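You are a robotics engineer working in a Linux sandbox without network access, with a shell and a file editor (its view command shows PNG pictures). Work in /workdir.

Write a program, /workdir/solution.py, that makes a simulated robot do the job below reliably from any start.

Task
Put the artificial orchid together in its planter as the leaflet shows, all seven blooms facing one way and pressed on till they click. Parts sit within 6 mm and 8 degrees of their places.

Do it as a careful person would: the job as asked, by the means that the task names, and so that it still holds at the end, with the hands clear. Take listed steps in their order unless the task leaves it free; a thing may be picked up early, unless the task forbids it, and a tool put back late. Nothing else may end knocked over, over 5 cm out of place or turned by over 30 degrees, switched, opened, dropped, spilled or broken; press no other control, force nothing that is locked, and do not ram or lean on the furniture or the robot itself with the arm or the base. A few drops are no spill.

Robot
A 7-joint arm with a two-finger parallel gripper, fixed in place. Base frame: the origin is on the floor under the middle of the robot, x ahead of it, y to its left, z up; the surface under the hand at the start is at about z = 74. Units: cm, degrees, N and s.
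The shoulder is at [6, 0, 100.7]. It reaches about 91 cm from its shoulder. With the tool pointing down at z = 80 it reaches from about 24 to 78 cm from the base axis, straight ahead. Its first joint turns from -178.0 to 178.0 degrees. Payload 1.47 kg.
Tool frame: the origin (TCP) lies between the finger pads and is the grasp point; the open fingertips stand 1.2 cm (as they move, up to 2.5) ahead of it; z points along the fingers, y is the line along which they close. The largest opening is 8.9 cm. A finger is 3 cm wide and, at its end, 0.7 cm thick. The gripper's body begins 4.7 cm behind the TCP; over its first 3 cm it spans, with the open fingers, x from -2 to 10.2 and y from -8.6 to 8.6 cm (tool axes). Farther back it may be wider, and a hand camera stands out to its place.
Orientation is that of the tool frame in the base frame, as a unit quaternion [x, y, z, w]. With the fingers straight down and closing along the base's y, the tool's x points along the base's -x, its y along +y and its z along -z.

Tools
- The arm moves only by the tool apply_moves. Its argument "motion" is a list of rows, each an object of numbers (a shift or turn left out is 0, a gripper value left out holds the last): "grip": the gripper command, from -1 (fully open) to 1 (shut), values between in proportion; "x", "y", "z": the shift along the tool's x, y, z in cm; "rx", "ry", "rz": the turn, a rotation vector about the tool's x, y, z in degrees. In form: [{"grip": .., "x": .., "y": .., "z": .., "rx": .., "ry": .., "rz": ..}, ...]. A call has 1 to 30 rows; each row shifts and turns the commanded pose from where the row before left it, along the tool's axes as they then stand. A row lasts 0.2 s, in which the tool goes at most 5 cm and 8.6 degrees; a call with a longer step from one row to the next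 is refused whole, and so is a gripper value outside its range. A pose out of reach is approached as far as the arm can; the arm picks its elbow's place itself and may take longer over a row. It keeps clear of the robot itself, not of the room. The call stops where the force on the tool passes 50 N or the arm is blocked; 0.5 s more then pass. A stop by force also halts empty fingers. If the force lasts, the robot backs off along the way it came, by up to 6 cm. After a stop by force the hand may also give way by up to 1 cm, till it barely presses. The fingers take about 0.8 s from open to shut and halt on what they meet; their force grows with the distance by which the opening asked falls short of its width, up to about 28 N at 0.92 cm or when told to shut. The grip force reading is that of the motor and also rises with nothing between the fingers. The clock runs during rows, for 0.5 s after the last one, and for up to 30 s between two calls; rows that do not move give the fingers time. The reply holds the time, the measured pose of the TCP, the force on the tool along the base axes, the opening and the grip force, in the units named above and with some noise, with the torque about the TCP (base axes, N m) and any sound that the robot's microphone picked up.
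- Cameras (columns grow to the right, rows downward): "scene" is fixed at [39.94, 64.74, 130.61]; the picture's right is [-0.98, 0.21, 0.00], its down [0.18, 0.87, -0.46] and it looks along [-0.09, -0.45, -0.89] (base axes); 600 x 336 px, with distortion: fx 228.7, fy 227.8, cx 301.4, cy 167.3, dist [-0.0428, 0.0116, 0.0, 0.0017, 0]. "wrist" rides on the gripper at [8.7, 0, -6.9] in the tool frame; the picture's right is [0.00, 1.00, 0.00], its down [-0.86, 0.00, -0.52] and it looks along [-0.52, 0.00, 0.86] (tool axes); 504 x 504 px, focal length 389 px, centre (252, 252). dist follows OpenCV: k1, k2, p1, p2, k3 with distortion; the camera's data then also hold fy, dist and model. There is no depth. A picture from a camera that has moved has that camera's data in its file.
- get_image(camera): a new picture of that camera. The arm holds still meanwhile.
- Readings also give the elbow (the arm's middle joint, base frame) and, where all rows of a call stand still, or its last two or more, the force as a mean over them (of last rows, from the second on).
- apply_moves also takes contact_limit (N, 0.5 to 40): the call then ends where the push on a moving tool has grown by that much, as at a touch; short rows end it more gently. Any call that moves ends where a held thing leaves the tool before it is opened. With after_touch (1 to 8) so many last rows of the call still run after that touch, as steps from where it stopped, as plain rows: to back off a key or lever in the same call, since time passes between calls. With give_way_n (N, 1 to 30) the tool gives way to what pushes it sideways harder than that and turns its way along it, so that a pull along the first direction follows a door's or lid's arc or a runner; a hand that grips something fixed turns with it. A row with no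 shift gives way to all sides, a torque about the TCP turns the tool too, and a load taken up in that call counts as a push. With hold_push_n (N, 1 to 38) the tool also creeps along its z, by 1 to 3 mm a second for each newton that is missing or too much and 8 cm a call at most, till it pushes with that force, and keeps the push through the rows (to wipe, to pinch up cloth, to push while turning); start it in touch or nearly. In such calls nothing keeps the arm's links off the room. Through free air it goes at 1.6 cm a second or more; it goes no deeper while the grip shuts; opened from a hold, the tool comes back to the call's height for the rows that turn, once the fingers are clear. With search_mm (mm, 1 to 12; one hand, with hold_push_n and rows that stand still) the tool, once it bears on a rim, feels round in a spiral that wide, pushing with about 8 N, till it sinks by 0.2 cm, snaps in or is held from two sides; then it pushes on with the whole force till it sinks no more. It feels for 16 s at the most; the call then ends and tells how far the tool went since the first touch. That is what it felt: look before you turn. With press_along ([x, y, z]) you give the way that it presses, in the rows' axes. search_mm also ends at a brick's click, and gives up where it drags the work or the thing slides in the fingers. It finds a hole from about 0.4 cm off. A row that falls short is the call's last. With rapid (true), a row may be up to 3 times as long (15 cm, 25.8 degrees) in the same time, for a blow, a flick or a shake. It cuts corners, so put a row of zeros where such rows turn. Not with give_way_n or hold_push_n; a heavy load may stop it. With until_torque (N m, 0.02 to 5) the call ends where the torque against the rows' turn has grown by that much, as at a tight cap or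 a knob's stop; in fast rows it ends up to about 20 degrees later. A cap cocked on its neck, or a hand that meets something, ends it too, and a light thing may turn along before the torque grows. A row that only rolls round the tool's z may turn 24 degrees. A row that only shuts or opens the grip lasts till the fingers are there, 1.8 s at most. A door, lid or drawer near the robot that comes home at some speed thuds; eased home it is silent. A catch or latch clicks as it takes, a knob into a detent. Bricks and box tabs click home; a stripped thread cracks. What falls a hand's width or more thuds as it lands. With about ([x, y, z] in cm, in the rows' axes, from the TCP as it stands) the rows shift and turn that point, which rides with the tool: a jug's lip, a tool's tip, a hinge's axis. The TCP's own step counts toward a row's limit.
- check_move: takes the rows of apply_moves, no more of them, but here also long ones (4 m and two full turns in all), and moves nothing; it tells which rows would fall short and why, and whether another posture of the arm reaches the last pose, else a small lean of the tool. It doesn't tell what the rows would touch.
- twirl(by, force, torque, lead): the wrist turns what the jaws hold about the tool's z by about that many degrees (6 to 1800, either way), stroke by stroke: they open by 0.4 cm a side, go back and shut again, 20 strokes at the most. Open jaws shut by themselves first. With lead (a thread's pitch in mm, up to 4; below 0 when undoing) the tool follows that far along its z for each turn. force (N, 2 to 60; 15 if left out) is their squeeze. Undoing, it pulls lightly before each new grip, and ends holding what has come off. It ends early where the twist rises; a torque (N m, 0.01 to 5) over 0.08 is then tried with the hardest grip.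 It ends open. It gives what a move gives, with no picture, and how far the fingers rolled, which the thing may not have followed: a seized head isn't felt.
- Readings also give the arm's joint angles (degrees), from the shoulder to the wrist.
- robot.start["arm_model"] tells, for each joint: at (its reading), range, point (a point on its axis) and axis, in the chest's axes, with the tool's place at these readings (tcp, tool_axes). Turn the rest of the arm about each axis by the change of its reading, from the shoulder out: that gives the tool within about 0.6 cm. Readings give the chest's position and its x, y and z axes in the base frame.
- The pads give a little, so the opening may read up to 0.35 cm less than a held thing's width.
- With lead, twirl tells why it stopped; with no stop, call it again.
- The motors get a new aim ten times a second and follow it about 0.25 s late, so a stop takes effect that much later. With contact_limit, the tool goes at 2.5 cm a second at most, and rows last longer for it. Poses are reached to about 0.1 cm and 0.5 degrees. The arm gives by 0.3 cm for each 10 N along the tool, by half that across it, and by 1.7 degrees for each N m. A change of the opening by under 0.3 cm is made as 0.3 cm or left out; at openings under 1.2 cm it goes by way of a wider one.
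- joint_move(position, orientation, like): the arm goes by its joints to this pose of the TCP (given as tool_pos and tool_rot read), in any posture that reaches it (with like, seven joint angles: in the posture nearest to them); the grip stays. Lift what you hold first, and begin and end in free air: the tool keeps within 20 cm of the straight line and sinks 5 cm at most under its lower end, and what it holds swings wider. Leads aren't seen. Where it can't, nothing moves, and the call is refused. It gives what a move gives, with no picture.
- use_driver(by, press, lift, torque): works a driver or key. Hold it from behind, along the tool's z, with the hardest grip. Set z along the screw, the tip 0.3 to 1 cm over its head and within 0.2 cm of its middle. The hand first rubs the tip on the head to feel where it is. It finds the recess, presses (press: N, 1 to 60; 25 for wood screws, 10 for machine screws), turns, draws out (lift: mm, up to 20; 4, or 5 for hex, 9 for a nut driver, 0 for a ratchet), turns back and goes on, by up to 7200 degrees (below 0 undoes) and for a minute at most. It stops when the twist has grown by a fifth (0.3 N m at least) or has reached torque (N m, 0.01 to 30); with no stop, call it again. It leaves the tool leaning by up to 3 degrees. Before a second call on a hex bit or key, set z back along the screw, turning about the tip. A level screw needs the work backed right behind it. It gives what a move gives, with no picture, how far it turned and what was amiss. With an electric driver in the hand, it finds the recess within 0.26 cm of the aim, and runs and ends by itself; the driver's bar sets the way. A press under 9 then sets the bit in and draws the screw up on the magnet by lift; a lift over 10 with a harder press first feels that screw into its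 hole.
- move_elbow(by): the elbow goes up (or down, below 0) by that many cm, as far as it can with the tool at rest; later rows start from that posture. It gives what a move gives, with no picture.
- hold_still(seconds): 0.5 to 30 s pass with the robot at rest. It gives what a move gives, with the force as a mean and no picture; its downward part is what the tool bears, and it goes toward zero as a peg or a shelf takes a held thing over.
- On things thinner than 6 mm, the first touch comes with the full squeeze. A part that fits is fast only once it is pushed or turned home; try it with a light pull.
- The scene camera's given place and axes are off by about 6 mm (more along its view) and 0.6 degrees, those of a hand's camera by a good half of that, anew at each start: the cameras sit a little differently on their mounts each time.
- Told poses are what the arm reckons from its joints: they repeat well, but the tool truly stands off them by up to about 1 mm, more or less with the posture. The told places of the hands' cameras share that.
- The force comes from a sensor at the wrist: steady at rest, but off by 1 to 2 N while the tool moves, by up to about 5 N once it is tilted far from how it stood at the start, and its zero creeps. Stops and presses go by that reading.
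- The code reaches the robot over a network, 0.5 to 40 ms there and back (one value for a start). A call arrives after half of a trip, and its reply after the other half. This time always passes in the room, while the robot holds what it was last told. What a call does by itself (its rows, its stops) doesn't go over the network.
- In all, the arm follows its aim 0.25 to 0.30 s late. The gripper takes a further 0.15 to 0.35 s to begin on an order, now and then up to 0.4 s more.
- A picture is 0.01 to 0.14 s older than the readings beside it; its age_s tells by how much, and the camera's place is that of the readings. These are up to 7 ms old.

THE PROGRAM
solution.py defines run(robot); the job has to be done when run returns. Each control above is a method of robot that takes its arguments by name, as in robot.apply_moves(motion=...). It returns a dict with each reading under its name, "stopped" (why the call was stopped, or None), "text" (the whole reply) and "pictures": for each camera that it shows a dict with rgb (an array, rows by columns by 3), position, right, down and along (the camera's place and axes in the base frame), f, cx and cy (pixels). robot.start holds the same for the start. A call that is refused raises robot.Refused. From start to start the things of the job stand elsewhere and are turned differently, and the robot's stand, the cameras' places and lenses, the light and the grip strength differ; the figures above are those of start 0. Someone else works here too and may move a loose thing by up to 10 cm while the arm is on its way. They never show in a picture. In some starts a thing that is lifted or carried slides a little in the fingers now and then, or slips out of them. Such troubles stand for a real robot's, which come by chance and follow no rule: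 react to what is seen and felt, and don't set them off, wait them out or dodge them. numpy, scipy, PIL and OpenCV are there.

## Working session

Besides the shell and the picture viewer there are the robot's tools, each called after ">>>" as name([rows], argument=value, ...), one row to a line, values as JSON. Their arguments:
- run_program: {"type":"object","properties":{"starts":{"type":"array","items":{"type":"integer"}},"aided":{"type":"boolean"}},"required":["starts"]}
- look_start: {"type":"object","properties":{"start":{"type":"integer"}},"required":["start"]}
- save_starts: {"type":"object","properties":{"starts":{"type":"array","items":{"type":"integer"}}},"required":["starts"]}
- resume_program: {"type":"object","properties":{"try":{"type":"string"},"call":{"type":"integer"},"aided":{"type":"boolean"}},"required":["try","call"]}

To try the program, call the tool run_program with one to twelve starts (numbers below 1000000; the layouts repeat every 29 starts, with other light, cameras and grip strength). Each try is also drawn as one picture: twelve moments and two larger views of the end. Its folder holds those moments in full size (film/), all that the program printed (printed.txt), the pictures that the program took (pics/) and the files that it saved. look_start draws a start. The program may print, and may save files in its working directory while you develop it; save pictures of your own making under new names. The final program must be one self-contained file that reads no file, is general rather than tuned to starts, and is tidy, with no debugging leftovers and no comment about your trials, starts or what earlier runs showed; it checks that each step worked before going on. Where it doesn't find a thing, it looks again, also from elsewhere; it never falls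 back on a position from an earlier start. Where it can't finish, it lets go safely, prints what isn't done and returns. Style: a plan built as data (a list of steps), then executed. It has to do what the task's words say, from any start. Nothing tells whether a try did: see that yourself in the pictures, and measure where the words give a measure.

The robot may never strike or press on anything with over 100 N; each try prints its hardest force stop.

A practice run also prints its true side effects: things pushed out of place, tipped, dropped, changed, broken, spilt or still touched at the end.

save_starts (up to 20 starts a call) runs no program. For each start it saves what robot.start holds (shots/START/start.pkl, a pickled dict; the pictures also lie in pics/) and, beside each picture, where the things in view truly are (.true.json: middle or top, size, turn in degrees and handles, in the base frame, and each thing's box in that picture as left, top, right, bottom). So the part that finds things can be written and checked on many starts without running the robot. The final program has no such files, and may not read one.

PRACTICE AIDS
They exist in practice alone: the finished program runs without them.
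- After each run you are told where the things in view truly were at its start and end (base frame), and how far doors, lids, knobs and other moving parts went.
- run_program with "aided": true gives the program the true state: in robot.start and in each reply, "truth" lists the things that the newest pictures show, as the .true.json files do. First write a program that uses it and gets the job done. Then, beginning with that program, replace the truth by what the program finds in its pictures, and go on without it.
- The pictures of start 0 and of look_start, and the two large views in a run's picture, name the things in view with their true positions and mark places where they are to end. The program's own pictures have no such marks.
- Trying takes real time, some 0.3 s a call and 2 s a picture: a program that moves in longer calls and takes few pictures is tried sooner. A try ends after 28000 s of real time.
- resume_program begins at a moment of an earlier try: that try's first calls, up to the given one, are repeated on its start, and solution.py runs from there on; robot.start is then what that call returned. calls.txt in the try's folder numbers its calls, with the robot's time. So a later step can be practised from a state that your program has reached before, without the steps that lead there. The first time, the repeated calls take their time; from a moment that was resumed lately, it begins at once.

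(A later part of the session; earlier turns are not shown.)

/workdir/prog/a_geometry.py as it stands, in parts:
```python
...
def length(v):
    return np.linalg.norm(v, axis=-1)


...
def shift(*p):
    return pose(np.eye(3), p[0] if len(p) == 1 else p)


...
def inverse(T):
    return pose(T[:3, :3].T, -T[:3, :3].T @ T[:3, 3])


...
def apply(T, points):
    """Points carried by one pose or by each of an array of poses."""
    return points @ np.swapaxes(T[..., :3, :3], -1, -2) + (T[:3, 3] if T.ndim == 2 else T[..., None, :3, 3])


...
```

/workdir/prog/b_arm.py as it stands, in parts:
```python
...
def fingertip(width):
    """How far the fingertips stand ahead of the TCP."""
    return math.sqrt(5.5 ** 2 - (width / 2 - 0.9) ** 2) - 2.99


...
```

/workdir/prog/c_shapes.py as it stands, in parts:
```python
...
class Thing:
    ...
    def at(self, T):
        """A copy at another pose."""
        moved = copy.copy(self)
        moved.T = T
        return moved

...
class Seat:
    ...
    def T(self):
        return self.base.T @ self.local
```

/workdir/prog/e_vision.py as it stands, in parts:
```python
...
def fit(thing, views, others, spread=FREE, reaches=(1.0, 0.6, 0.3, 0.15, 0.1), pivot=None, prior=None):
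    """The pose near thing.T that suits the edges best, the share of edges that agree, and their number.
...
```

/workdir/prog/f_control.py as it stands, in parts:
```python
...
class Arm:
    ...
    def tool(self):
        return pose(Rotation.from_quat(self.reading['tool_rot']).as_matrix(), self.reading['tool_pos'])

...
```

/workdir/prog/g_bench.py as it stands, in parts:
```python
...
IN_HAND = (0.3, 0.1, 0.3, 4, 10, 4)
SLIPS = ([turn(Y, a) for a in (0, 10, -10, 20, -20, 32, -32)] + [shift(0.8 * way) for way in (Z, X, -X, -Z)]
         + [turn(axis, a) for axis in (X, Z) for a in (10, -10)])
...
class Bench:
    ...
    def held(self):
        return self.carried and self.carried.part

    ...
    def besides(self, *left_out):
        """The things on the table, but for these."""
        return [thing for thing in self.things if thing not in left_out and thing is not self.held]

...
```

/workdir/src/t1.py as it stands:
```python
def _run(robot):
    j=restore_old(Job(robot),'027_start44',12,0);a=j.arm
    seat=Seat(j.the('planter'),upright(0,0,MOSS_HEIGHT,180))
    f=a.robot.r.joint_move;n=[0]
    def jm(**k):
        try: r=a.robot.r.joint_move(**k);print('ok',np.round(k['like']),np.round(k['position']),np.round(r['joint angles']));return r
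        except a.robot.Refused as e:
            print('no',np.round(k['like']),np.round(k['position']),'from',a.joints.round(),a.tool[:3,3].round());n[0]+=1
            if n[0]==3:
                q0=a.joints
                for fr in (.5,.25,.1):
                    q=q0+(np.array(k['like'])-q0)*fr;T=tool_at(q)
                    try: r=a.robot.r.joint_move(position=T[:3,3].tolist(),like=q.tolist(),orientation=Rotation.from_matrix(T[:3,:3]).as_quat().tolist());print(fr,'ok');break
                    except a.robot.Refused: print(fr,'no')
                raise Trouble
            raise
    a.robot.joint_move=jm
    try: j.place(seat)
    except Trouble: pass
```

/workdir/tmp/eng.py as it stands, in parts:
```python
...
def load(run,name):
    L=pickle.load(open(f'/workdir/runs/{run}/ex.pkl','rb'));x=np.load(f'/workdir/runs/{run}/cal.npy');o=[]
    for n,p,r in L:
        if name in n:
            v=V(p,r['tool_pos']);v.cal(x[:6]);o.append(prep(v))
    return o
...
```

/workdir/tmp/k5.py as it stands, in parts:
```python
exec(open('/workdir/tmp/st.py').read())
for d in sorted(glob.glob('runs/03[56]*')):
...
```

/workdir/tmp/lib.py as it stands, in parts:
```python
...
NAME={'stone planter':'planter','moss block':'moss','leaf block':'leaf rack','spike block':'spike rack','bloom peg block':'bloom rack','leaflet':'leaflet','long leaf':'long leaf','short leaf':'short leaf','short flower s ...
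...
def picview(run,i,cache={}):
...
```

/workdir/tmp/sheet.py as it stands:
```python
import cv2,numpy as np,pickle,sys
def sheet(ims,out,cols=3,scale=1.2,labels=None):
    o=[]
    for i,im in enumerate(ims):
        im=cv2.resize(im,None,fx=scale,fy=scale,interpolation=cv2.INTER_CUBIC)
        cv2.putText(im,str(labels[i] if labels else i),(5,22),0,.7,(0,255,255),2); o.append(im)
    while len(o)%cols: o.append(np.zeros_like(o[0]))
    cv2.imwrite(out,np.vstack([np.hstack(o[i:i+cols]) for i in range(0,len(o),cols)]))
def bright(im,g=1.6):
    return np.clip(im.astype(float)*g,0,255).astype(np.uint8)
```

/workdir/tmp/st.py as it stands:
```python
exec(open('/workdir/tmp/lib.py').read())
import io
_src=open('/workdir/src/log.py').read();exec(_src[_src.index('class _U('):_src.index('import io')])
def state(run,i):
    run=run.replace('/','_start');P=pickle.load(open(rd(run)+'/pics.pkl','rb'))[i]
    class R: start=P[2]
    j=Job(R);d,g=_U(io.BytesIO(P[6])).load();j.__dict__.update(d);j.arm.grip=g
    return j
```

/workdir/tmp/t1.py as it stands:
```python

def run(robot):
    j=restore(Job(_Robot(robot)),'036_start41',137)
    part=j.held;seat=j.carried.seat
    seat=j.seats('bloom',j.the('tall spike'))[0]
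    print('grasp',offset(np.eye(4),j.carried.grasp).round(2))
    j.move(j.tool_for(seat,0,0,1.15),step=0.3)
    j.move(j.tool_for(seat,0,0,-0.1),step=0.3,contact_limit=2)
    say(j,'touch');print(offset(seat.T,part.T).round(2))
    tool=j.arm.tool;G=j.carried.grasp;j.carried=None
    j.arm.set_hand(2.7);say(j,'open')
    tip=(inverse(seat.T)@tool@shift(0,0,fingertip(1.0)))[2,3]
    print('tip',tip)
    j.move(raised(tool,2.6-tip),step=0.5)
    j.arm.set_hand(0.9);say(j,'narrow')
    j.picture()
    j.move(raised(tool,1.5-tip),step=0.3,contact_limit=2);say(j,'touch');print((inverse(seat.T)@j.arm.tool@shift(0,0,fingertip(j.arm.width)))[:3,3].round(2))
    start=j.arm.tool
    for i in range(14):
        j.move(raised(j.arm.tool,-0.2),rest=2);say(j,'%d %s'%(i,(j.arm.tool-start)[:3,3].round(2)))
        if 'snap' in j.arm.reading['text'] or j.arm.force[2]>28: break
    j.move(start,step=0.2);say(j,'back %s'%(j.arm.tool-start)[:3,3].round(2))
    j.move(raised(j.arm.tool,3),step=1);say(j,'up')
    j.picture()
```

>>> resume_program(try="036_start41", call=730, aided=true)

```text
start 41: the program ran to its end; ended at 1096 s after 26 calls; force stops 0; side effects: orchid tall is still touched; picture: runs/037_start41/film.png
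truly, at the start (base frame, cm): stone planter middle [47.3, -19.3, 77.5], turned 176.0 degrees; moss block middle [26.3, -36.1, 76.0], turned -105.0 degrees; long leaf middle [43.4, -6.7, 75.3], turned 27.0 degrees; long leaf middle [65.2, 8.8, 75.3], turned 86.0 degrees; short leaf middle [37.1, 8.1, 78.8], turned 87.0 degrees; short leaf middle [24.2, -19.4, 75.2], turned 113.0 degrees; short flower spike middle [52.3, -45.2, 82.7], turned -82.0 degrees; tall flower spike middle [57.8, -44.1, 86.7], turned -82.0 degrees; orchid bloom middle [45.1, -39.3, 78.5], turned -90.0 degrees; orchid bloom middle [45.1, -46.1, 78.5], turned -90.0 degrees; orchid bloom middle [38.3, -42.7, 78.5], turned -90.0 degrees; leaflet middle [75.0, -21.4, 87.3], turned -84.0 degrees; spike block middle [54.8, -43.0, 75.5], turned -82.0 degrees; bloom peg block middle [41.6, -49.5, 75.9], turned -90.0 degrees; leaf block middle [40.7, 5.8, 75.5], turned -93.0 degrees
truly, at the end (base frame, cm): stone planter middle [47.3, -19.3, 77.5], turned 176.0 degrees; moss block middle [47.3, -19.3, 80.4], turned -4.0 degrees; long leaf middle [34.7, -18.4, 84.2], turned 176.0 degrees; long leaf middle [59.9, -20.2, 84.2], turned -4.0 degrees; short leaf middle [46.9, -24.7, 84.2], turned -94.0 degrees; short leaf middle [47.7, -13.9, 84.2], turned 86.0 degrees; short flower spike middle [58.3, -20.0, 88.2], turned 176.0 degrees; tall flower spike middle [11.8, -6.4, 74.7], turned 60.0 degrees; orchid bloom middle [53.7, -19.3, 97.3], turned -167.0 degrees; orchid bloom middle [48.9, -19.0, 85.1], turned 136.0 degrees; orchid bloom middle [45.1, -52.8, 78.5], turned -90.0 degrees; orchid bloom middle [45.1, -59.6, 78.5], turned -90.0 degrees; orchid bloom middle [64.1, -20.1, 95.3], turned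 177.0 degrees; orchid bloom middle [59.0, -19.7, 97.2], turned 173.0 degrees; leaf block middle [40.7, 5.8, 75.5], turned -93.0 degrees
grasp [-9.3000e-01  1.0000e-02  3.2400e+00  1.7974e+02 -8.5000e-01 -1.2300e+00]
touch: t=1067.3 F=[0.4, 0.2, -0.2] w=1.43 
[ 0.04 -0.03 -0.09 -0.27  0.03  0.1 ]
open: t=1068.4 F=[0.4, 0.2, -0.1] w=2.75 ['heard: thud, thud']
tip 0.6554560194482177
narrow: t=1071.1 F=[0.3, 0.3, -0.2] w=0.88 
touch: t=1073.7 F=[0.2, 0.3, 0.1] w=0.88 
[-0.92 -0.05  1.54]
0 [ 0.03 -0.02 -0.2 ]: t=1074.8 F=[0.1, 0.2, -0.2] w=0.88 
1 [ 0.01  0.   -0.41]: t=1076.0 F=[-0.2, 0.4, 0.0] w=0.88 
2 [ 0.   -0.02 -0.56]: t=1077.1 F=[0.1, 0.3, -0.3] w=0.88 
3 [ 0.02 -0.01 -0.78]: t=1078.2 F=[0.2, 0.2, 0.2] w=0.88 
4 [ 0.01 -0.01 -0.98]: t=1079.4 F=[0.1, 0.3, 0.3] w=0.88 
5 [ 0.01 -0.02 -1.19]: t=1080.5 F=[0.2, 0.5, 0.2] w=0.88 
6 [ 0.02 -0.03 -1.4 ]: t=1081.7 F=[0.3, 0.3, 0.1] w=0.88 
7 [ 0.01 -0.02 -1.58]: t=1082.8 F=[0.4, 0.3, 0.3] w=0.88 
8 [ 0.01 -0.02 -1.78]: t=1083.9 F=[0.1, 0.3, 0.7] w=0.88 
9 [ 0.01 -0.02 -1.99]: t=1085.1 F=[0.1, 0.2, 0.3] w=0.88 
10 [ 0.02 -0.01 -2.19]: t=1086.2 F=[0.2, -0.2, 0.2] w=0.88 
11 [-0.07 -0.06 -2.42]: t=1087.3 F=[0.2, 0.3, 0.2] w=0.88 
12 [-0.07 -0.06 -2.6 ]: t=1088.5 F=[0.0, 0.4, 0.2] w=0.88 
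13 [-0.07 -0.05 -2.78]: t=1089.6 F=[-0.2, 0.6, 0.0] w=0.88 
back [-0.03  0.   -0.04]: t=1093.2 F=[0.3, 0.4, 0.1] w=0.88 
up: t=1094.7 F=[0.3, 0.4, 0.1] w=0.88
```

```bash
cd /workdir && grep -A8 'place seat:tall spike\[11.9' runs/036_start38/log.txt | cut -c1-120; grep -A8 'place seat:short spike\[13.5' runs/036_start38/log.txt | cut -c1-120; python - <<'E'
import pickle
P=pickle.load(open('runs/036_start38/pics.pkl','rb'))
print([(i,p[0],p[5]) for i,p in enumerate(P) if i>50 and p[0]=='sight'])
E
```

```text
 835.8   place seat:tall spike[11.9,0.0,19.0]-90
 849.5     #102 track_hold bloom True ((1.0, 88), (1.0, 89), 3) [-0. -0. -0.] [-0.  0.  0.] err [-0.1  0.2 -0. ]
 849.5     #102 track tall spike True (0.93, 265) [ 0.02 -0.01 -0.  ] [0.2 0.1 0.2] err [-0.  -0.1  0.1]
 852.1     #103 track_hold bloom True ((0.99, 88), (1.0, 89), 3) [-0. -0. -0.] [-0.  0.  0.] err [-0.1  0.1  0. ]
 852.1     #103 track tall spike True (0.93, 582) [0.   0.02 0.01] [-0.  0.  0.] err [-0.  -0.1  0.1]
 854.9     #104 track_hold bloom True ((1.0, 88), (1.0, 88), 3) [-0. -0. -0.] [-0.  0.  0.] err [-0.1  0.1 -0. ]
 854.9     #104 track tall spike True (0.93, 781) [ 0.01  0.01 -0.02] [-0.  0.  0.] err [ 0.  -0.1  0.1]
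 857.9      move 2 left [ 0.03  0.02 -0.27] F [ 0.  -0.1  0.4] w 1.43 STOP
 857.9     click_on
 541.6   place seat:short spike[13.5,0.0,11.8]90
 555.2     #71 track_hold bloom True ((0.99, 94), (0.99, 92), 3) [-0. -0. -0.] [0. 0. 0.] err [-0.1  0.1 -0. ]
 555.2     #71 track short spike True (0.97, 225) [ 0.   -0.   -0.03] [ 0.   0.3 -0.1] err [ 0.  -0.   0.1]
 558.0     #72 track_hold bloom True ((1.0, 94), (0.99, 91), 3) [-0.  0. -0.] [-0.  0. -0.] err [-0.1  0.1 -0. ]
 558.0     #72 track short spike True (0.92, 519) [-0.01 -0.   -0.01] [ 0.1 -0.   0. ] err [ 0.  -0.   0.1]
 560.8     #73 track_hold bloom True ((1.0, 94), (1.0, 92), 3) [-0.  0. -0.] [0. 0. 0.] err [-0.1  0.2 -0.1]
 560.8     #73 track short spike True (0.93, 667) [-0. -0.  0.] [0. 0. 0.] err [ 0.  -0.   0.1]
 563.9      move 2 left [-0.04 -0.   -0.22] F [0.3 0.5 1.1] w 1.43 STOP
 563.9     click_on
[(51, 'sight', 266), (56, 'sight', 297), (57, 'sight', 300), (58, 'sight', 303), (63, 'sight', 330), (64, 'sight', 333), (65, 'sight', 336), (71, 'sight', 370), (72, 'sight', 373), (73, 'sight', 376), (77, 'sight', 417), (78, 'sight', 420), (79, 'sight', 423), (83, 'sight', 462), (84, 'sight', 465), (85, 'sight', 468), (89, 'sight', 503), (90, 'sight', 506), (91, 'sight', 509), (96, 'sight', 545), (97, 'sight', 548), (98, 'sight', 551), (102, 'sight', 591), (103, 'sight', 594), (104, 'sight', 597), (108, 'sight', 635), (109, 'sight', 638), (110, 'sight', 641), (114, 'sight', 678), (115, 'sight', 681), (116, 'sight', 684)]
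```

```bash
cd /workdir && sed -i "s/'036_start41',137/'036_start38',104/" tmp/t1.py && cat prog/*.py src/log.py tmp/t1.py > solution.py
```

```text
(no output)
```

>>> resume_program(try="036_start38", call=597, aided=true)

```text
start 38: the program ran to its end; ended at 871 s after 18 calls; force stops 0; side effects: orchid leaf4 on the floor; picture: runs/038_start38/film.png
truly, at the start (base frame, cm): stone planter middle [38.9, 33.2, 77.5], turned 45.0 degrees; moss block middle [51.6, 7.7, 76.0], turned 116.0 degrees; long leaf middle [33.0, 68.4, 75.4], turned 20.0 degrees; long leaf middle [53.2, 49.2, 75.3], turned -23.0 degrees; short leaf middle [9.7, 51.6, 75.2], turned -14.0 degrees; short leaf middle [28.8, 40.0, 75.2], turned 130.0 degrees; short flower spike middle [68.3, 26.1, 82.7], turned -54.0 degrees; tall flower spike middle [72.7, 29.7, 86.7], turned -54.0 degrees; orchid bloom middle [53.3, 28.6, 78.5], turned -41.0 degrees; orchid bloom middle [58.5, 24.2, 78.5], turned -41.0 degrees; orchid bloom middle [63.6, 19.7, 78.5], turned -41.0 degrees; orchid bloom middle [68.8, 15.3, 78.5], turned -41.0 degrees; orchid bloom middle [51.5, 21.2, 78.5], turned -41.0 degrees; orchid bloom middle [56.6, 16.8, 78.5], turned -41.0 degrees; orchid bloom middle [61.8, 12.4, 78.5], turned -41.0 degrees; bloom peg block middle [58.8, 19.3, 75.9], turned -41.0 degrees
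truly, at the end (base frame, cm): stone planter middle [38.9, 33.2, 77.5], turned 45.0 degrees; moss block middle [38.9, 33.2, 80.4], turned -135.0 degrees; long leaf middle [48.0, 42.0, 84.2], turned 45.0 degrees; long leaf middle [29.9, 24.3, 84.2], turned -135.0 degrees; short leaf middle [35.1, 37.1, 84.2], turned 135.0 degrees; short leaf middle [-40.1, 17.6, 4.2], turned 84.0 degrees; short flower spike middle [46.8, 41.0, 88.2], turned -135.0 degrees; tall flower spike middle [32.9, 27.3, 92.2], turned -135.0 degrees; orchid bloom middle [47.1, 41.6, 97.2], turned -136.0 degrees; orchid bloom middle [27.8, 22.5, 102.6], turned -137.0 degrees; orchid bloom middle [63.6, 19.7, 78.5], turned -40.0 degrees; orchid bloom middle [68.8, 15.3, 78.5], turned -40.0 degrees; orchid bloom middle [50.8, 45.2, 95.3], turned -136.0 degrees; orchid bloom middle [43.3, 37.9, 97.3], turned -137.0 degrees; orchid bloom middle [39.1, 33.7, 103.0], turned -133.0 degrees; bloom peg block middle [58.8, 19.3, 75.9], turned -40.0 degrees
grasp [-9.7000e-01 -5.0000e-02  3.2300e+00 -1.7738e+02  3.6100e+00 -1.5000e-01]
touch: t=853.8 F=[0.1, -0.2, 0.6] w=1.43 ["stopped in row 6: the force on the tool changed by as much as was asked; the commanded pose now lies on the row's line, as far along as the tool got"]
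[ 0.01  0.    0.23 -0.13  0.18  0.26]
open: t=855.0 F=[0.2, 0.2, 0.0] w=2.72 
tip 0.9756332071233897
narrow: t=857.9 F=[0.1, -0.1, -0.2] w=0.87 
touch: t=860.5 F=[-0.2, 0.0, 0.6] w=0.87 ["stopped in row 5: the force on the tool changed by as much as was asked; the commanded pose now lies on the row's line, as far along as the tool got"]
[-0.93  0.04  2.01]
0 [ 0.    0.   -0.05]: t=861.7 F=[-1.1, -1.3, 3.1] w=0.92 
1 [-0.04 -0.01 -0.1 ]: t=862.9 F=[-1.7, -2.1, 5.4] w=0.92 
2 [-0.11  0.03 -0.19]: t=864.0 F=[-3.4, -3.4, 9.4] w=0.95 
3 [-0.1   0.04 -0.2 ]: t=865.2 F=[-4.6, -4.8, 12.2] w=1.01 
4 [-0.15 -0.03 -0.3 ]: t=866.4 F=[-5.4, -5.2, 14.8] w=1.01 
5 [-0.14 -0.03 -0.42]: t=867.6 F=[-6.6, -6.2, 16.6] w=1.04 ['heard: snap']
back [ 0.05  0.   -0.26]: t=869.0 F=[-4.7, -4.3, 11.4] w=1.01 
up: t=870.4 F=[0.2, 0.1, -0.3] w=0.87
```

```bash
cd /workdir && cat tmp/g12.py; cat tmp/k2.py; awk '$1>225 && $1<320' runs/036_start36/log.txt | cut -c1-200 | head -40
```

```text
import sys;__name__='x'
exec(open('/workdir/tmp/g7.py').read().replace("    room(j)\n","    j.msg=room(j)\n"))
for s in map(int,sys.argv[1:]):
    j=scene(s);moss=j.the('moss');out=[j.msg]
    for kind in ('long leaf','short leaf'):
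        for t,T in zip(j.every(kind),SOCKETS[kind]): t.seat=Seat(moss,T);t.T=t.seat.T
    out.append(room(j))
    for kind,base,n in (('short spike','moss',1),('bloom','short spike',3),('tall spike','moss',1),('bloom','tall spike',4)):
        for _ in range(n):
            S=j.seats(kind,j.the(base))
            try: b=j.choose(kind,S);p=b.part;out.append('%s%.0f%s'%(b.family.name[0].replace('c',''),b.cost,'' if b.seat in S else '*'))
            except Trouble: out.append('NONE');p=[t for t in j.every(kind) if not t.base or t.base.kind in RACKS][0];b=None
            p.seat=b.seat if b and b.seat in S else S[0];p.T=p.seat.T
    print(s,*[o for o in out if o!='M0>0/0cm'],flush=True)
exec(open('/workdir/tmp/lib.py').read())
class R: start={'joint angles':[15,2,0,108,0,69,-130.],'gripper_width':8}
for s in map(int,sys.argv[1:]):
    t0=time.time();j=Job(R);cam,V=views_of(rawlog(s),j.camera);S=[v for v in V if v.name=='survey'];tr=truth_of(s)
    j.start_afresh(S);j.find_blocks(S);j.find_in_racks(S);j.find_loose(S)
    tr=tr if isinstance(tr,list) else list(tr.values())
    out=[]
    for t in j.things[1:]:
        c=apply(t.T,(t.shape.hull.min(0)+t.shape.hull.max(0))/2)
        D=[c-x['centre'] for x in tr if NAME.get(x['name'])==t.kind]
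        e=min(D,key=length) if D else np.full(3,99)
        if length(e[:2])>(.5 if t.kind!='leaflet' else 1.5) or (t.kind=='leaflet' and t.score<1.4) or (isinstance(t.shape,Part) and not t.seat and t.score<.85): out.append('%s %s s%.2f'%(t.kind,e.round(1),t.score))
    print(s,len(j.things),j.missing(),[k for k in PATTERNS if not j.every(k)],out,'%.0fs'%(time.time()-t0),flush=True)
    pickle.dump((cam.mount,cam.gain,[(t.kind,t.T) for t in j.things[1:]]),open(f'/workdir/tmp/new{s}.pkl','wb'))
 231.2     #29 track long leaf True (0.99, 301) [-0.06 -0.04  0.07] [ 0.2  0.3 -0.3] err [-0.1  0.1  0.2]
 234.6      move 4 left [-0.06  0.09  0.03] F [ 1.   1.1 -2.4] w 2.24 
 234.6      shut w 1.08 F [1.1, 0.7, 0.1]
 238.8     #30 track_hold long leaf True ((0.22, 200), (0.97, 203), 31) [ 0.55 -0.83  1.7 ] [15.1 -2.  -3. ] err [ 0.1  0.2 -0.2]
 238.8    plan long leaf[33.0,76.1,81.2] [1] -> None 
 238.8     plan long leaf[33.0,76.1,81.2] [15] -> <long leaf[33.0,76.1,81.2] faces0 lean 47/89 seat:leaf rack[11.1,-2.0,0.0]180 cost 202> 
 238.8    plan_over_rack long leaf[33.0,76.1,81.2] [1] -> <long leaf[33.0,76.1,81.2] faces0 lean 47/89 seat:leaf rack[11.1,-2.0,0.0]180 cost 248> 
 238.8   choose long leaf [1] -> <long leaf[33.0,76.1,81.2] faces0 lean 47/89 seat:leaf rack[11.1,-2.0,0.0]180 cost 248> 
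 238.8   place seat:leaf rack[11.1,-2.0,0.0]180
 280.8     #31 track_hold long leaf True ((0.53, 217), (0.63, 219), 31) [ 0.06 -0.19  0.03] [1.8 0.4 0.9] err [0.1 0.1 0. ]
 280.8     #31 track leaf rack True (1.0, 11) [ 0.08  0.1  -0.03] [-0.   0.   0.1] err [0.1 0.1 0. ]
 284.1     #32 track_hold long leaf True ((0.21, 189), (0.62, 236), 31) [-0.09 -1.15  0.1 ] [ -1.9  -3.4 -10.9] err [-0.2  0.2  0.6]
 284.1     #32 track leaf rack True (1.0, 11) [ 0.01  0.01 -0.  ] [-0.  0.  0.] err [0.1 0.1 0. ]
 287.6     #33 track_hold long leaf False ((0.22, 260), (0.42, 268), 31) [0. 0. 0.] [0. 0. 0.] err [-0.3  0.1  0.6]
 287.6     #33 track leaf rack True (1.0, 34) [-0.   -0.1   0.03] [ 0.1 -0.1 -0.1] err [0.1 0.  0. ]
 290.8      move 2 left [ 0.03 -0.   -2.53] F [ 0.7  1.8 -2.5] w 1.03 STOP
 308.1      feel 17s ['[-0.04, -0.02, -0.32]']
 308.1    push_home seat:leaf rack[11.1,-2.0,0.0]180 2.27 -> False 
 312.7     #34 track_hold long leaf True ((0.43, 197), (0.55, 209), 31) [-0.11  0.09  0.02] [-4.5 -0.4  1.6] err [-0.3  0.   0.6]
 312.7     #34 track leaf rack None (0.0, 0) [0. 0. 0.] [0. 0. 0.] err [ 0.1 -0.1  0. ]
 316.3     #35 track_hold long leaf True ((0.19, 255), (0.5, 262), 31) [ 0.4  -0.01  0.43] [ 4.3  3.8 -0.3] err [-0.1  0.1  0.6]
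 316.3     #35 track leaf rack True (0.97, 29) [ 0.02  0.12 -0.01] [0.  0.  0.2] err [0.1 0.  0. ]
 319.8      move 2 left [-0.01  0.09 -2.75] F [ 0.6  1.9 -1.1] w 1.03 STOP
```

```bash
cd /workdir && cat > tmp/h1.py <<'E'
import sys,re,glob,collections
D=collections.defaultdict(list)
for d in sorted(glob.glob('/workdir/runs/03[56]*')):
    for l in open(d+'/log.txt'):
        m=re.search(r'#(\d+) track_hold (.*?) (True|False) \(\(([\d.]+), (\d+)\), \(([\d.]+), (\d+)\), (\d+)\)',l)
        if m:
            best=max(float(m[4]),float(m[6]));k=m[2].split()[-1]
            D[k].append(best)
            if best<0.93: print(d[-11:].replace('_start','/')+':'+m[1],m[2],m[4],m[6],m[7],m[8],l.split('err')[-1].strip() if 'err' in l else '',end=' | ')
print()
import numpy as np
for k,v in D.items(): print(k,len(v),np.percentile(v,[5,10,25,50]))
E
python tmp/h1.py | sed 's/  */ /g' | fold -w 4000 | head -c 9000
```

```text
035/29:25 long leaf 0.16 0.84 160 31 [ 0. -0.1 0. ] | 035/29:33 long leaf 0.86 0.84 194 3 [ 0. -0.1 0. ] | 035/29:34 long leaf 0.89 0.91 193 3 [ 0. -0.1 0. ] | 035/29:35 long leaf 0.76 0.81 195 3 [ 0.1 -0.1 0.1] | 035/29:36 long leaf 0.64 0.78 160 31 [ 0.1 -0. 0.1] | 035/29:39 long leaf 0.9 0.91 180 3 [ 0.1 -0.1 0.1] | 035/29:50 short leaf 0.04 0.79 192 31 [-0. 0. -0.1] | 035/29:51 short leaf 0.54 0.85 190 3 [-0. 0. 0.1] | 035/29:52 short leaf 0.89 0.88 193 3 [0. 0. 0.1] | 035/29:53 short leaf 0.85 0.84 188 3 [-0.1 -0.1 0. ] | 035/29:54 short leaf 0.54 0.81 173 3 [-0.2 -0.1 0.1] | 035/29:58 short leaf 0.81 0.83 189 3 [-0.1 -0.1 0. ] | 035/29:59 short leaf 0.85 0.91 190 3 [-0. 0. 0.] | 035/29:60 short leaf 0.75 0.83 199 3 [ 0.1 0.1 -0. ] | 035/29:61 short leaf 0.87 0.86 168 3 [0.1 0.2 0. ] | 035/29:64 short leaf 0.9 0.89 150 3 [ 0.1 -0.1 0.1] | 035/29:65 short leaf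 0.82 0.84 154 3 [-0. -0. 0.1] | 035/29:66 short leaf 0.78 0.78 151 3 [ 0. -0.1 0.1] | 035/29:67 short leaf 0.85 0.8 153 3 [-0. -0. 0.1] | 035/29:96 tall spike 0.79 0.92 78 3 [-0.3 -0.4 0.1] | 035/29:97 tall spike 0.85 0.89 75 3 [-0.3 -0.4 0.1] | 035/29:98 tall spike 0.86 0.89 71 3 [-0.4 -0.4 0.1] | 035/29:99 tall spike 0.88 0.88 73 3 [-0.4 -0.4 0.1] | 035/29:100 tall spike 0.72 0.85 71 3 [-0.4 -0.4 0.2] | 035/29:109 bloom 0.6 0.58 45 31 [-0.1 -0.2 -0. ] | 035/29:110 bloom 0.75 0.87 47 11 [-0.1 -0.1 0. ] | 035/29:111 bloom 0.8 0.85 46 3 [ 0. -0.1 0.1] | 035/29:112 bloom 0.71 0.9 41 31 [-0.1 -0.1 -0.1] | 035/31:40 short leaf 0.83 0.89 196 3 [-0. -0. 0.1] | 035/31:41 short leaf 0.91 0.88 197 3 [0. 0. 0.] | 035/31:42 short leaf 0.9 0.89 196 3 [-0. -0. 0.1] | 035/31:43 short leaf 0.91 0.91 161 3 [-0. 0. 0.1] | 035/31:46 short leaf 0.14 0.86 164 17 [ 0. 0. -0.1] | 035/31:47 short leaf 0.87 0.89 167 3 [0.1 0.1 0. ] | 035/31:48 short leaf 0.88 0.85 164 3 [0. 0.1 0. ] | 035/31:49 short leaf 0.88 0.92 167 3 [-0. -0. 0.] | 035/31:50 short leaf 0.9 0.89 149 3 [-0. 0. 0.] | 035/31:51 short leaf 0.89 0.89 159 3 [-0. 0. 0.1] | 035/31:55 short leaf 0.65 0.81 181 13 [-0.2 -0.1 0. ] | 035/31:56 short leaf 0.78 0.81 194 3 [-0.2 -0.1 -0.1] | 035/31:57 short leaf 0.75 0.81 187 17 [-0.1 -0.1 -0.1] | 035/31:58 short leaf 0.74 0.8 187 31 [ 0. 0. -0.2] | 035/33:23 long leaf 0.17 0.68 259 31 [-0.1 0.1 -0.3] | 035/33:24 long leaf 0.52 0.65 253 31 [0.4 0.4 0.1] | 035/33:25 long leaf 0.59 0.7 253 31 [0.4 0.5 0.2] | 035/33:26 long leaf 0.6 0.67 252 31 [0.3 0.2 0.1] | 035/33:27 long leaf 0.75 0.81 206 3 [0.1 0.2 0.1] | 035/33:28 long leaf 0.79 0.82 189 3 [0.1 0.1 0.1] | 035/33:43 short leaf 0.86 0.9 135 3 [ 0. -0. 0.1] | 035/33:44 short leaf 0.88 0.87 136 3 [-0.1 -0.1 0.1] | 035/33:45 short leaf 0.88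 0.89 130 3 [-0. -0.1 0.1] | 035/33:46 short leaf 0.84 0.84 117 3 [-0. -0.1 0.1] | 035/33:52 short leaf 0.84 0.84 135 3 [-0. 0. 0.1] | 035/33:53 short leaf 0.74 0.91 126 3 [-0. -0. 0.1] | 035/33:66 short leaf 0.8 0.81 160 3 [-0. -0.1 0.1] | 035/33:67 short leaf 0.8 0.9 162 3 [-0.1 -0.1 0.1] | 035/33:68 short leaf 0.8 0.8 158 3 [-0.1 -0. 0.1] | 035/33:69 short leaf 0.74 0.84 159 3 [-0.2 -0.1 0.2] | 035/33:70 short leaf 0.74 0.8 167 17 [-0.2 -0.2 0.2] | 035/33:76 short spike 0.91 0.87 175 3 [-0. -0.1 0.1] | 035/33:77 short spike 0.87 0.81 158 3 [ 0.1 -0. 0.1] | 035/33:98 tall spike 0.86 0.85 117 3 [0. 0. 0.1] | 035/33:99 tall spike 0.9 0.82 113 3 [-0. -0. 0.] | 035/33:100 tall spike 0.92 0.83 122 3 [-0. -0.1 0. ] | 035/33:101 tall spike 0.86 0.83 117 3 [-0.1 -0. 0.1] | 035/34:28 long leaf 0.8 0.8 179 3 [ 0.1 0. -0.1] | 035/34:33 long leaf 0.78 0.83 186 3 [0. 0. 0.] | 035/34:34 long leaf 0.89 0.88 191 3 [0. 0.1 0. ] | 035/34:35 long leaf 0.8 0.8 192 3 [0.1 0.1 0.1] | 035/34:36 long leaf 0.72 0.78 139 31 [0.1 0.1 0. ] | 035/34:69 short leaf 0.82 0.8 160 3 [-0. -0. 0.1] | 035/34:70 short leaf 0.88 0.9 168 3 [-0.1 -0.1 0.1] | 035/34:71 short leaf 0.77 0.81 167 3 [-0. 0. 0.1] | 035/34:72 short leaf 0.77 0.85 162 3 [-0. -0. 0.] | 035/34:75 short spike 0.51 0.92 75 3 [-0.1 0.1 0.2] | 035/34:107 bloom 0.4 0.67 4
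6 31 [-0.2 0.1 -0. ] | 035/34:113 bloom 0.56 0.72 40 31 [-0.3 0. -0. ] | 035/34:116 bloom 0.92 0.91 46 3 [-0.2 0. -0.1] | 035/34:119 bloom 0.19 0.65 46 31 [-0.2 0. -0.1] | 035/34:125 bloom 0.6 0.66 41 31 [-0.2 0.1 -0. ] | 035/36:30 long leaf 0.6 0.57 220 31 [0. 0.3 0. ] | 035/36:31 long leaf 0.6 0.67 215 31 [0. 0.2 0.1] | 035/36:32 long leaf 0.6 0.61 230 31 [0. 0.2 0.1] | 035/36:33 long leaf 0.54 0.56 197 31 [-0. 0.2 0.1] | 035/36:56 short leaf 0.09 0.58 202 31 [ 0.4 -0.3 -0.8] | 035/36:57 short leaf 0.56 0.92 184 7 [0. 0.2 0.1] | 035/36:59 short leaf 0.92 0.91 179 3 [0.1 0.2 0.1] | 035/36:60 short leaf 0.92 0.9 162 3 [0.1 0.1 0.1] | 035/36:63 short leaf 0.52 0.88 178 3 [-0.1 -0.2 0.1] | 035/36:67 short leaf 0.09 0.84 167 31 [ 0.1 0. -0. ] | 035/36:68 short leaf 0.85 0.88 173 3 [0.1 0.1 0.1] | 035/36:69 short leaf 0.91 0.92 172 3 [0. 0.1 0. ] | 035/36:70 short leaf 0.85 0.86 163 3 [0. 0.1 0.1] | 035/36:71 short leaf 0.77 0.8 157 3 [0. 0.1 0.1] | 035/36:74 short leaf 0.77 0.81 149 3 [-0.1 0. 0.1] | 035/36:107 tall spike 0.87 0.9 174 3 [0.1 0. 0.1] | 035/36:109 tall spike 0.88 0.86 177 3 [ 0.1 -0. 0.1] | 035/36:110 tall spike 0.87 0.87 163 3 [ 0. -0. 0.1] | 035/36:113 bloom 0.37 0.68 37 31 [-0.1 -0.1 0. ] | 035/36:114 bloom 0.89 0.88 34 3 [-0.1 -0.1 0. ] | 035/36:116 bloom 0.89 0.88 34 3 [-0.1 -0.2 -0. ] | 035/36:125 bloom 0.56 0.65 43 31 [-0. -0.1 -0. ] | 035/36:128 bloom 0.78 0.87 45 3 [-0. -0.1 0. ] | 035/57:30 long leaf 0.91 0.9 210 3 [-0.2 0.2 0. ] | 035/57:31 long leaf 0.9 0.9 209 3 [-0.1 0.1 0.1] | 035/57:32 long leaf 0.88 0.9 205 3 [-0.2 0.1 0. ] | 035/57:33 long leaf 0.84 0.85 183 3 [-0.2 0.2 0. ] | 035/57:45 short leaf 0.02 0.87 193 31 [-0.1 0.1 0. ] | 035/57:46 short leaf 0.87 0.86 192 3 [-0.1 0.1 -0. ] | 035/57:47 short leaf 0.88 0.88 195 3 [-0. 0.2 0.1] | 035/57:48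 short leaf 0.79 0.78 196 3 [-0. 0.2 0. ] | 035/57:49 short leaf 0.8 0.81 171 3 [-0.1 0.1 0. ] | 035/57:61 short leaf 0.76 0.87 157 3 [-0. 0.1 0.1] | 035/57:62 short leaf 0.83 0.84 160 3 [-0.2 0.2 0.1] | 035/57:63 short leaf 0.84 0.84 174 3 [-0.1 0.2 0.1] | 035/57:64 short leaf 0.82 0.82 162 3 [-0.1 0.1 0.1] | 035/57:65 short leaf 0.8 0.9 160 3 [-0.2 0.1 0.2] | 035/57:94 tall spike 0.51 0.89 234 3 [-0. 0.1 0.1] | 035/57:95 tall spike 0.75 0.86 237 3 [ 0.3 -0.4 0.6] | 035/57:98 tall spike 0.82 0.84 124 3 [0.1 0. 0.1] | 035/57:108 bloom 0.66 0.92 96 3 [-0.3 0.1 -0.1] | 035/57:109 bloom 0.91 0.91 96 3 [-0.3 0.1 -0. ] | 035/57:110 bloom 0.92 0.92 96 3 [-0.3 0.1 -0.1] | 036/31:41 short leaf 0.02 0.77 194 31 [ 0.1 -0. -0. ] | 036/31:42 short leaf 0.89 0.88 194 3 [-0.1 0. 0.1] | 036/31:43 short leaf 0.87 0.88 193 3 [0. 0. 0.] | 036/31:44 short leaf 0.81 0.87 189 3 [ 0. -0.1 -0.1] | 036/31:45 short leaf 0.85 0.87 167 3 [-0. 0. 0.] | 036/31:48 short leaf 0.08 0.84 174 31 [0. 0. 0.1] | 036/31:49 short leaf 0.9 0.92 175 3 [-0. 0. 0.1] | 036/31:50 short leaf 0.88 0.86 173 3 [-0. 0.1 0. ] | 036/31:51 short leaf 0.85 0.88 175 3 [ 0. -0. 0.1] | 036/31:54 short leaf 0.86 0.84 177 3 [ 0.9 0.2 -0.5] | 036/31:56 short leaf 0.91 0.9 189 3 [-0.1 0. 0.1] | 036/31:61 short leaf 0.67 0.83 190 3 [ 0. -0. -0.1] | 036/31:62 short leaf 0.79 0.81 189 3 [ 0.1 -0. -0.2] | 036/31:63 short leaf 0.81 0.83 190 3 [-0. -0. -0.2] | 036/31:64 short leaf 0.8 0.76 162 3 [ 0. 0. -0.2] | 036/31:101 bloom 0.57 0.82 34 31 [-0.1 -0.1 -0. ] | 036/31:107 bloom 0.8 0.86 42 3 [-0.2 -0.1 -0. ] | 036/31:113 bloom 0.78 0.79 42 3 [-0.2 -0.1 -0. ] | 036/31:119 bloom 0.86 0.92 36 3 [-0.2 -0.2 -0. ] | 036/31:122 bloom 0.91 0.92 36 3 [-0.2 -0.1 0. ] | 036/32:26 long leaf 0.87 0.89 189 3 [0. 0. 0.1] | 036/32:27 long leaf 0.91 0.92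 185 3 [-0. 0. 0.1] | 036/32:28 long leaf 0.9 0.91 187 3 [0. 0. 0.1] | 036/32:29 long leaf 0.72 0.92 184 3 [ 0. -0. 0.2] | 036/32:32 long leaf 0.16 0.84 204 5 [-0. -0.1 -0.1] | 036/32:33 long leaf 0.83 0.87 200 3 [0.1 0. 0. ] | 036/32:35 long leaf 0.86 0.87 197 3 [0.1 0.1 0.1] | 036/32:36 long leaf 0.86 0.83 194 3 [0.1 0.1 0. ] | 036/32:44 short leaf 0.85 0.83 200 3 [0.1 0.1 0. ] | 036/32
:45 short leaf 0.85 0.87 195 3 [0. 0. 0.] | 036/32:46 short leaf 0.9 0.91 201 3 [0. 0. 0.1] | 036/32:47 short leaf 0.9 0.91 178 3 [0. 0. 0.] | 036/32:50 short leaf 0.18 0.92 166 3 [ 0.1 0. -0.1] | 036/32:51 short leaf 0.9 0.91 169 3 [ 0. -0. 0.1] | 036/32:52 short leaf 0.87 0.89 168 3 [0. 0. 0.] | 036/32:53 short leaf 0.87 0.86 170 3 [-0. -0. 0.1] | 036/32:54 short leaf 0.89 0.86 160 3 [-0. -0.1 0. ] | 036/32:58 short leaf 0.65 0.74 184 31 [ 0. -0. 0.] | 036/32:59 short leaf 0.66 0.78 184 31 [-0. -0.2 0.3] | 036/32:60 short leaf 0.6 0.71 189 31 [-0.1 -0.2 -0.1] | 036/32:61 short leaf 0.64 0.71 161 31 [-0.1 -0.1 -0.1] | 036/32:64 short spike 0.12 0.92 142 3 [-0.1 -0.1 0.4] | 036/32:96 bloom 0.56 0.59 41 31 [-0.1 -0.2 -0. ] | 036/32:102 bloom 0.49 0.76 37 31 [-0.2 -0.3 -0.3] | 036/32:103 bloom 0.53 0.55 44 31 [ 0.1 0.3 -0.1] | 036/32:104 bloom 0.6 0.72 46 31 [ 0.2 0.4 -0.2] | 036/32:105 bloom 0.45 0.53 47 31 [ 0.2 0.3 -0.2] | 036/32:106 bloom 0.47 0.49 45 31 [ 0.2 0.4 -0.1] | 036/32:10
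```

```bash
cd /workdir && cat > tmp/h2.py <<'E'
import sys,re
exec(open('/workdir/tmp/st.py').read())
NM=NAME
def cands(j,view):
    part=j.held;view.load=[];others=j.besides()
    pivot = view.tool @ shift(0, 0, fingertip(j.arm.width) - 1)
    out=[fit(part, [view], others, (1e-3,) * 6, (0.1,), pivot)]
    for change in SLIPS:
        trial = part.at(pivot @ change @ inverse(pivot) @ part.T)
        trial.T = fit(trial, [view], others, IN_HAND, (0.8, 0.5, 0.3), pivot)[0]
        out.append(fit(trial, [view], others, IN_HAND, (0.3, 0.15, 0.1), pivot))
    return out
jobs=[]
for d in sorted(glob.glob('/workdir/runs/036*')+glob.glob('/workdir/runs/035_start57')+glob.glob('/workdir/runs/035_start29')+glob.glob('/workdir/runs/035_start33')):
    for l in open(d+'/log.txt'):
        m=re.search(r'#(\d+) track_hold (.*?) (True|False) \(\(([\d.]+), (\d+)\), \(([\d.]+), (\d+)\), (\d+)\)',l)
        if m and 'moss' not in m[2] and (max(float(m[4]),float(m[6]))<0.9 or 'spike' in m[2] and max(float(m[4]),float(m[6]))<0.95): jobs.append((d[-11:],int(m[1])))
jobs=sorted(set(jobs));print(len(jobs),flush=True)
R=[]
for run,i in jobs[int(sys.argv[1])::2]:
    try:
        j=state(run,i);v=picview(run,i)
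        v=v[0] if isinstance(v,tuple) else v
        if not j.held: continue
        post=j.held.T.copy()
        try:
            k=state(run,i-1)
            if k.held: j.held.T=v.tool@inverse(k.carried.grasp)
        except Exception: pass
        t0=time.time();C=cands(j,v);t=j.held
        c0=(t.shape.hull.min(0)+t.shape.hull.max(0))/2
        def err(T):
            D=[apply(T,c0)-x['centre'] for x in v.truth if NM.get(x['name'])==t.kind]
            return min(length(D)) if D else np.nan
        R.append((run,i,t.kind,t.T,post,err(post),[(T,a,c,err(T)) for T,a,c in C],time.time()-t0))
    except Exception as e: print(run,i,repr(e))
    pickle.dump(R,open('/workdir/tmp/h2_%s.pkl'%sys.argv[1],'wb'))
E
tail -8 tmp/lib.py; export OMP_NUM_THREADS=1 OPENBLAS_NUM_THREADS=1; (timeout 560 python tmp/h2.py 0 > tmp/h2_0.txt 2>&1 & timeout 560 python tmp/h2.py 1 > tmp/h2_1.txt 2>&1; wait); head -5 tmp/h2_0.txt
```

```text
    d=rd(run)
    if d not in cache: cache[d]=pickle.load(open(d+'/pics.pkl','rb'))
    n,p,r,(m,g,th),tr,call=cache[d][i][:6]
    F=sorted(glob.glob(d+'/pics/*_wrist.png'))[1:]
    p=dict(p,rgb=cv2.imread(F[i])[:,:,::-1])
    cam=Camera();cam.mount,cam.gain=m,g
    v=View(cam,p,r['tool_pos'],r['gripper_width']);v.name=n;v.truth=tr;v.reading=r;v.call=call
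    return v,[Thing(k,T) for k,T in th]
261
```

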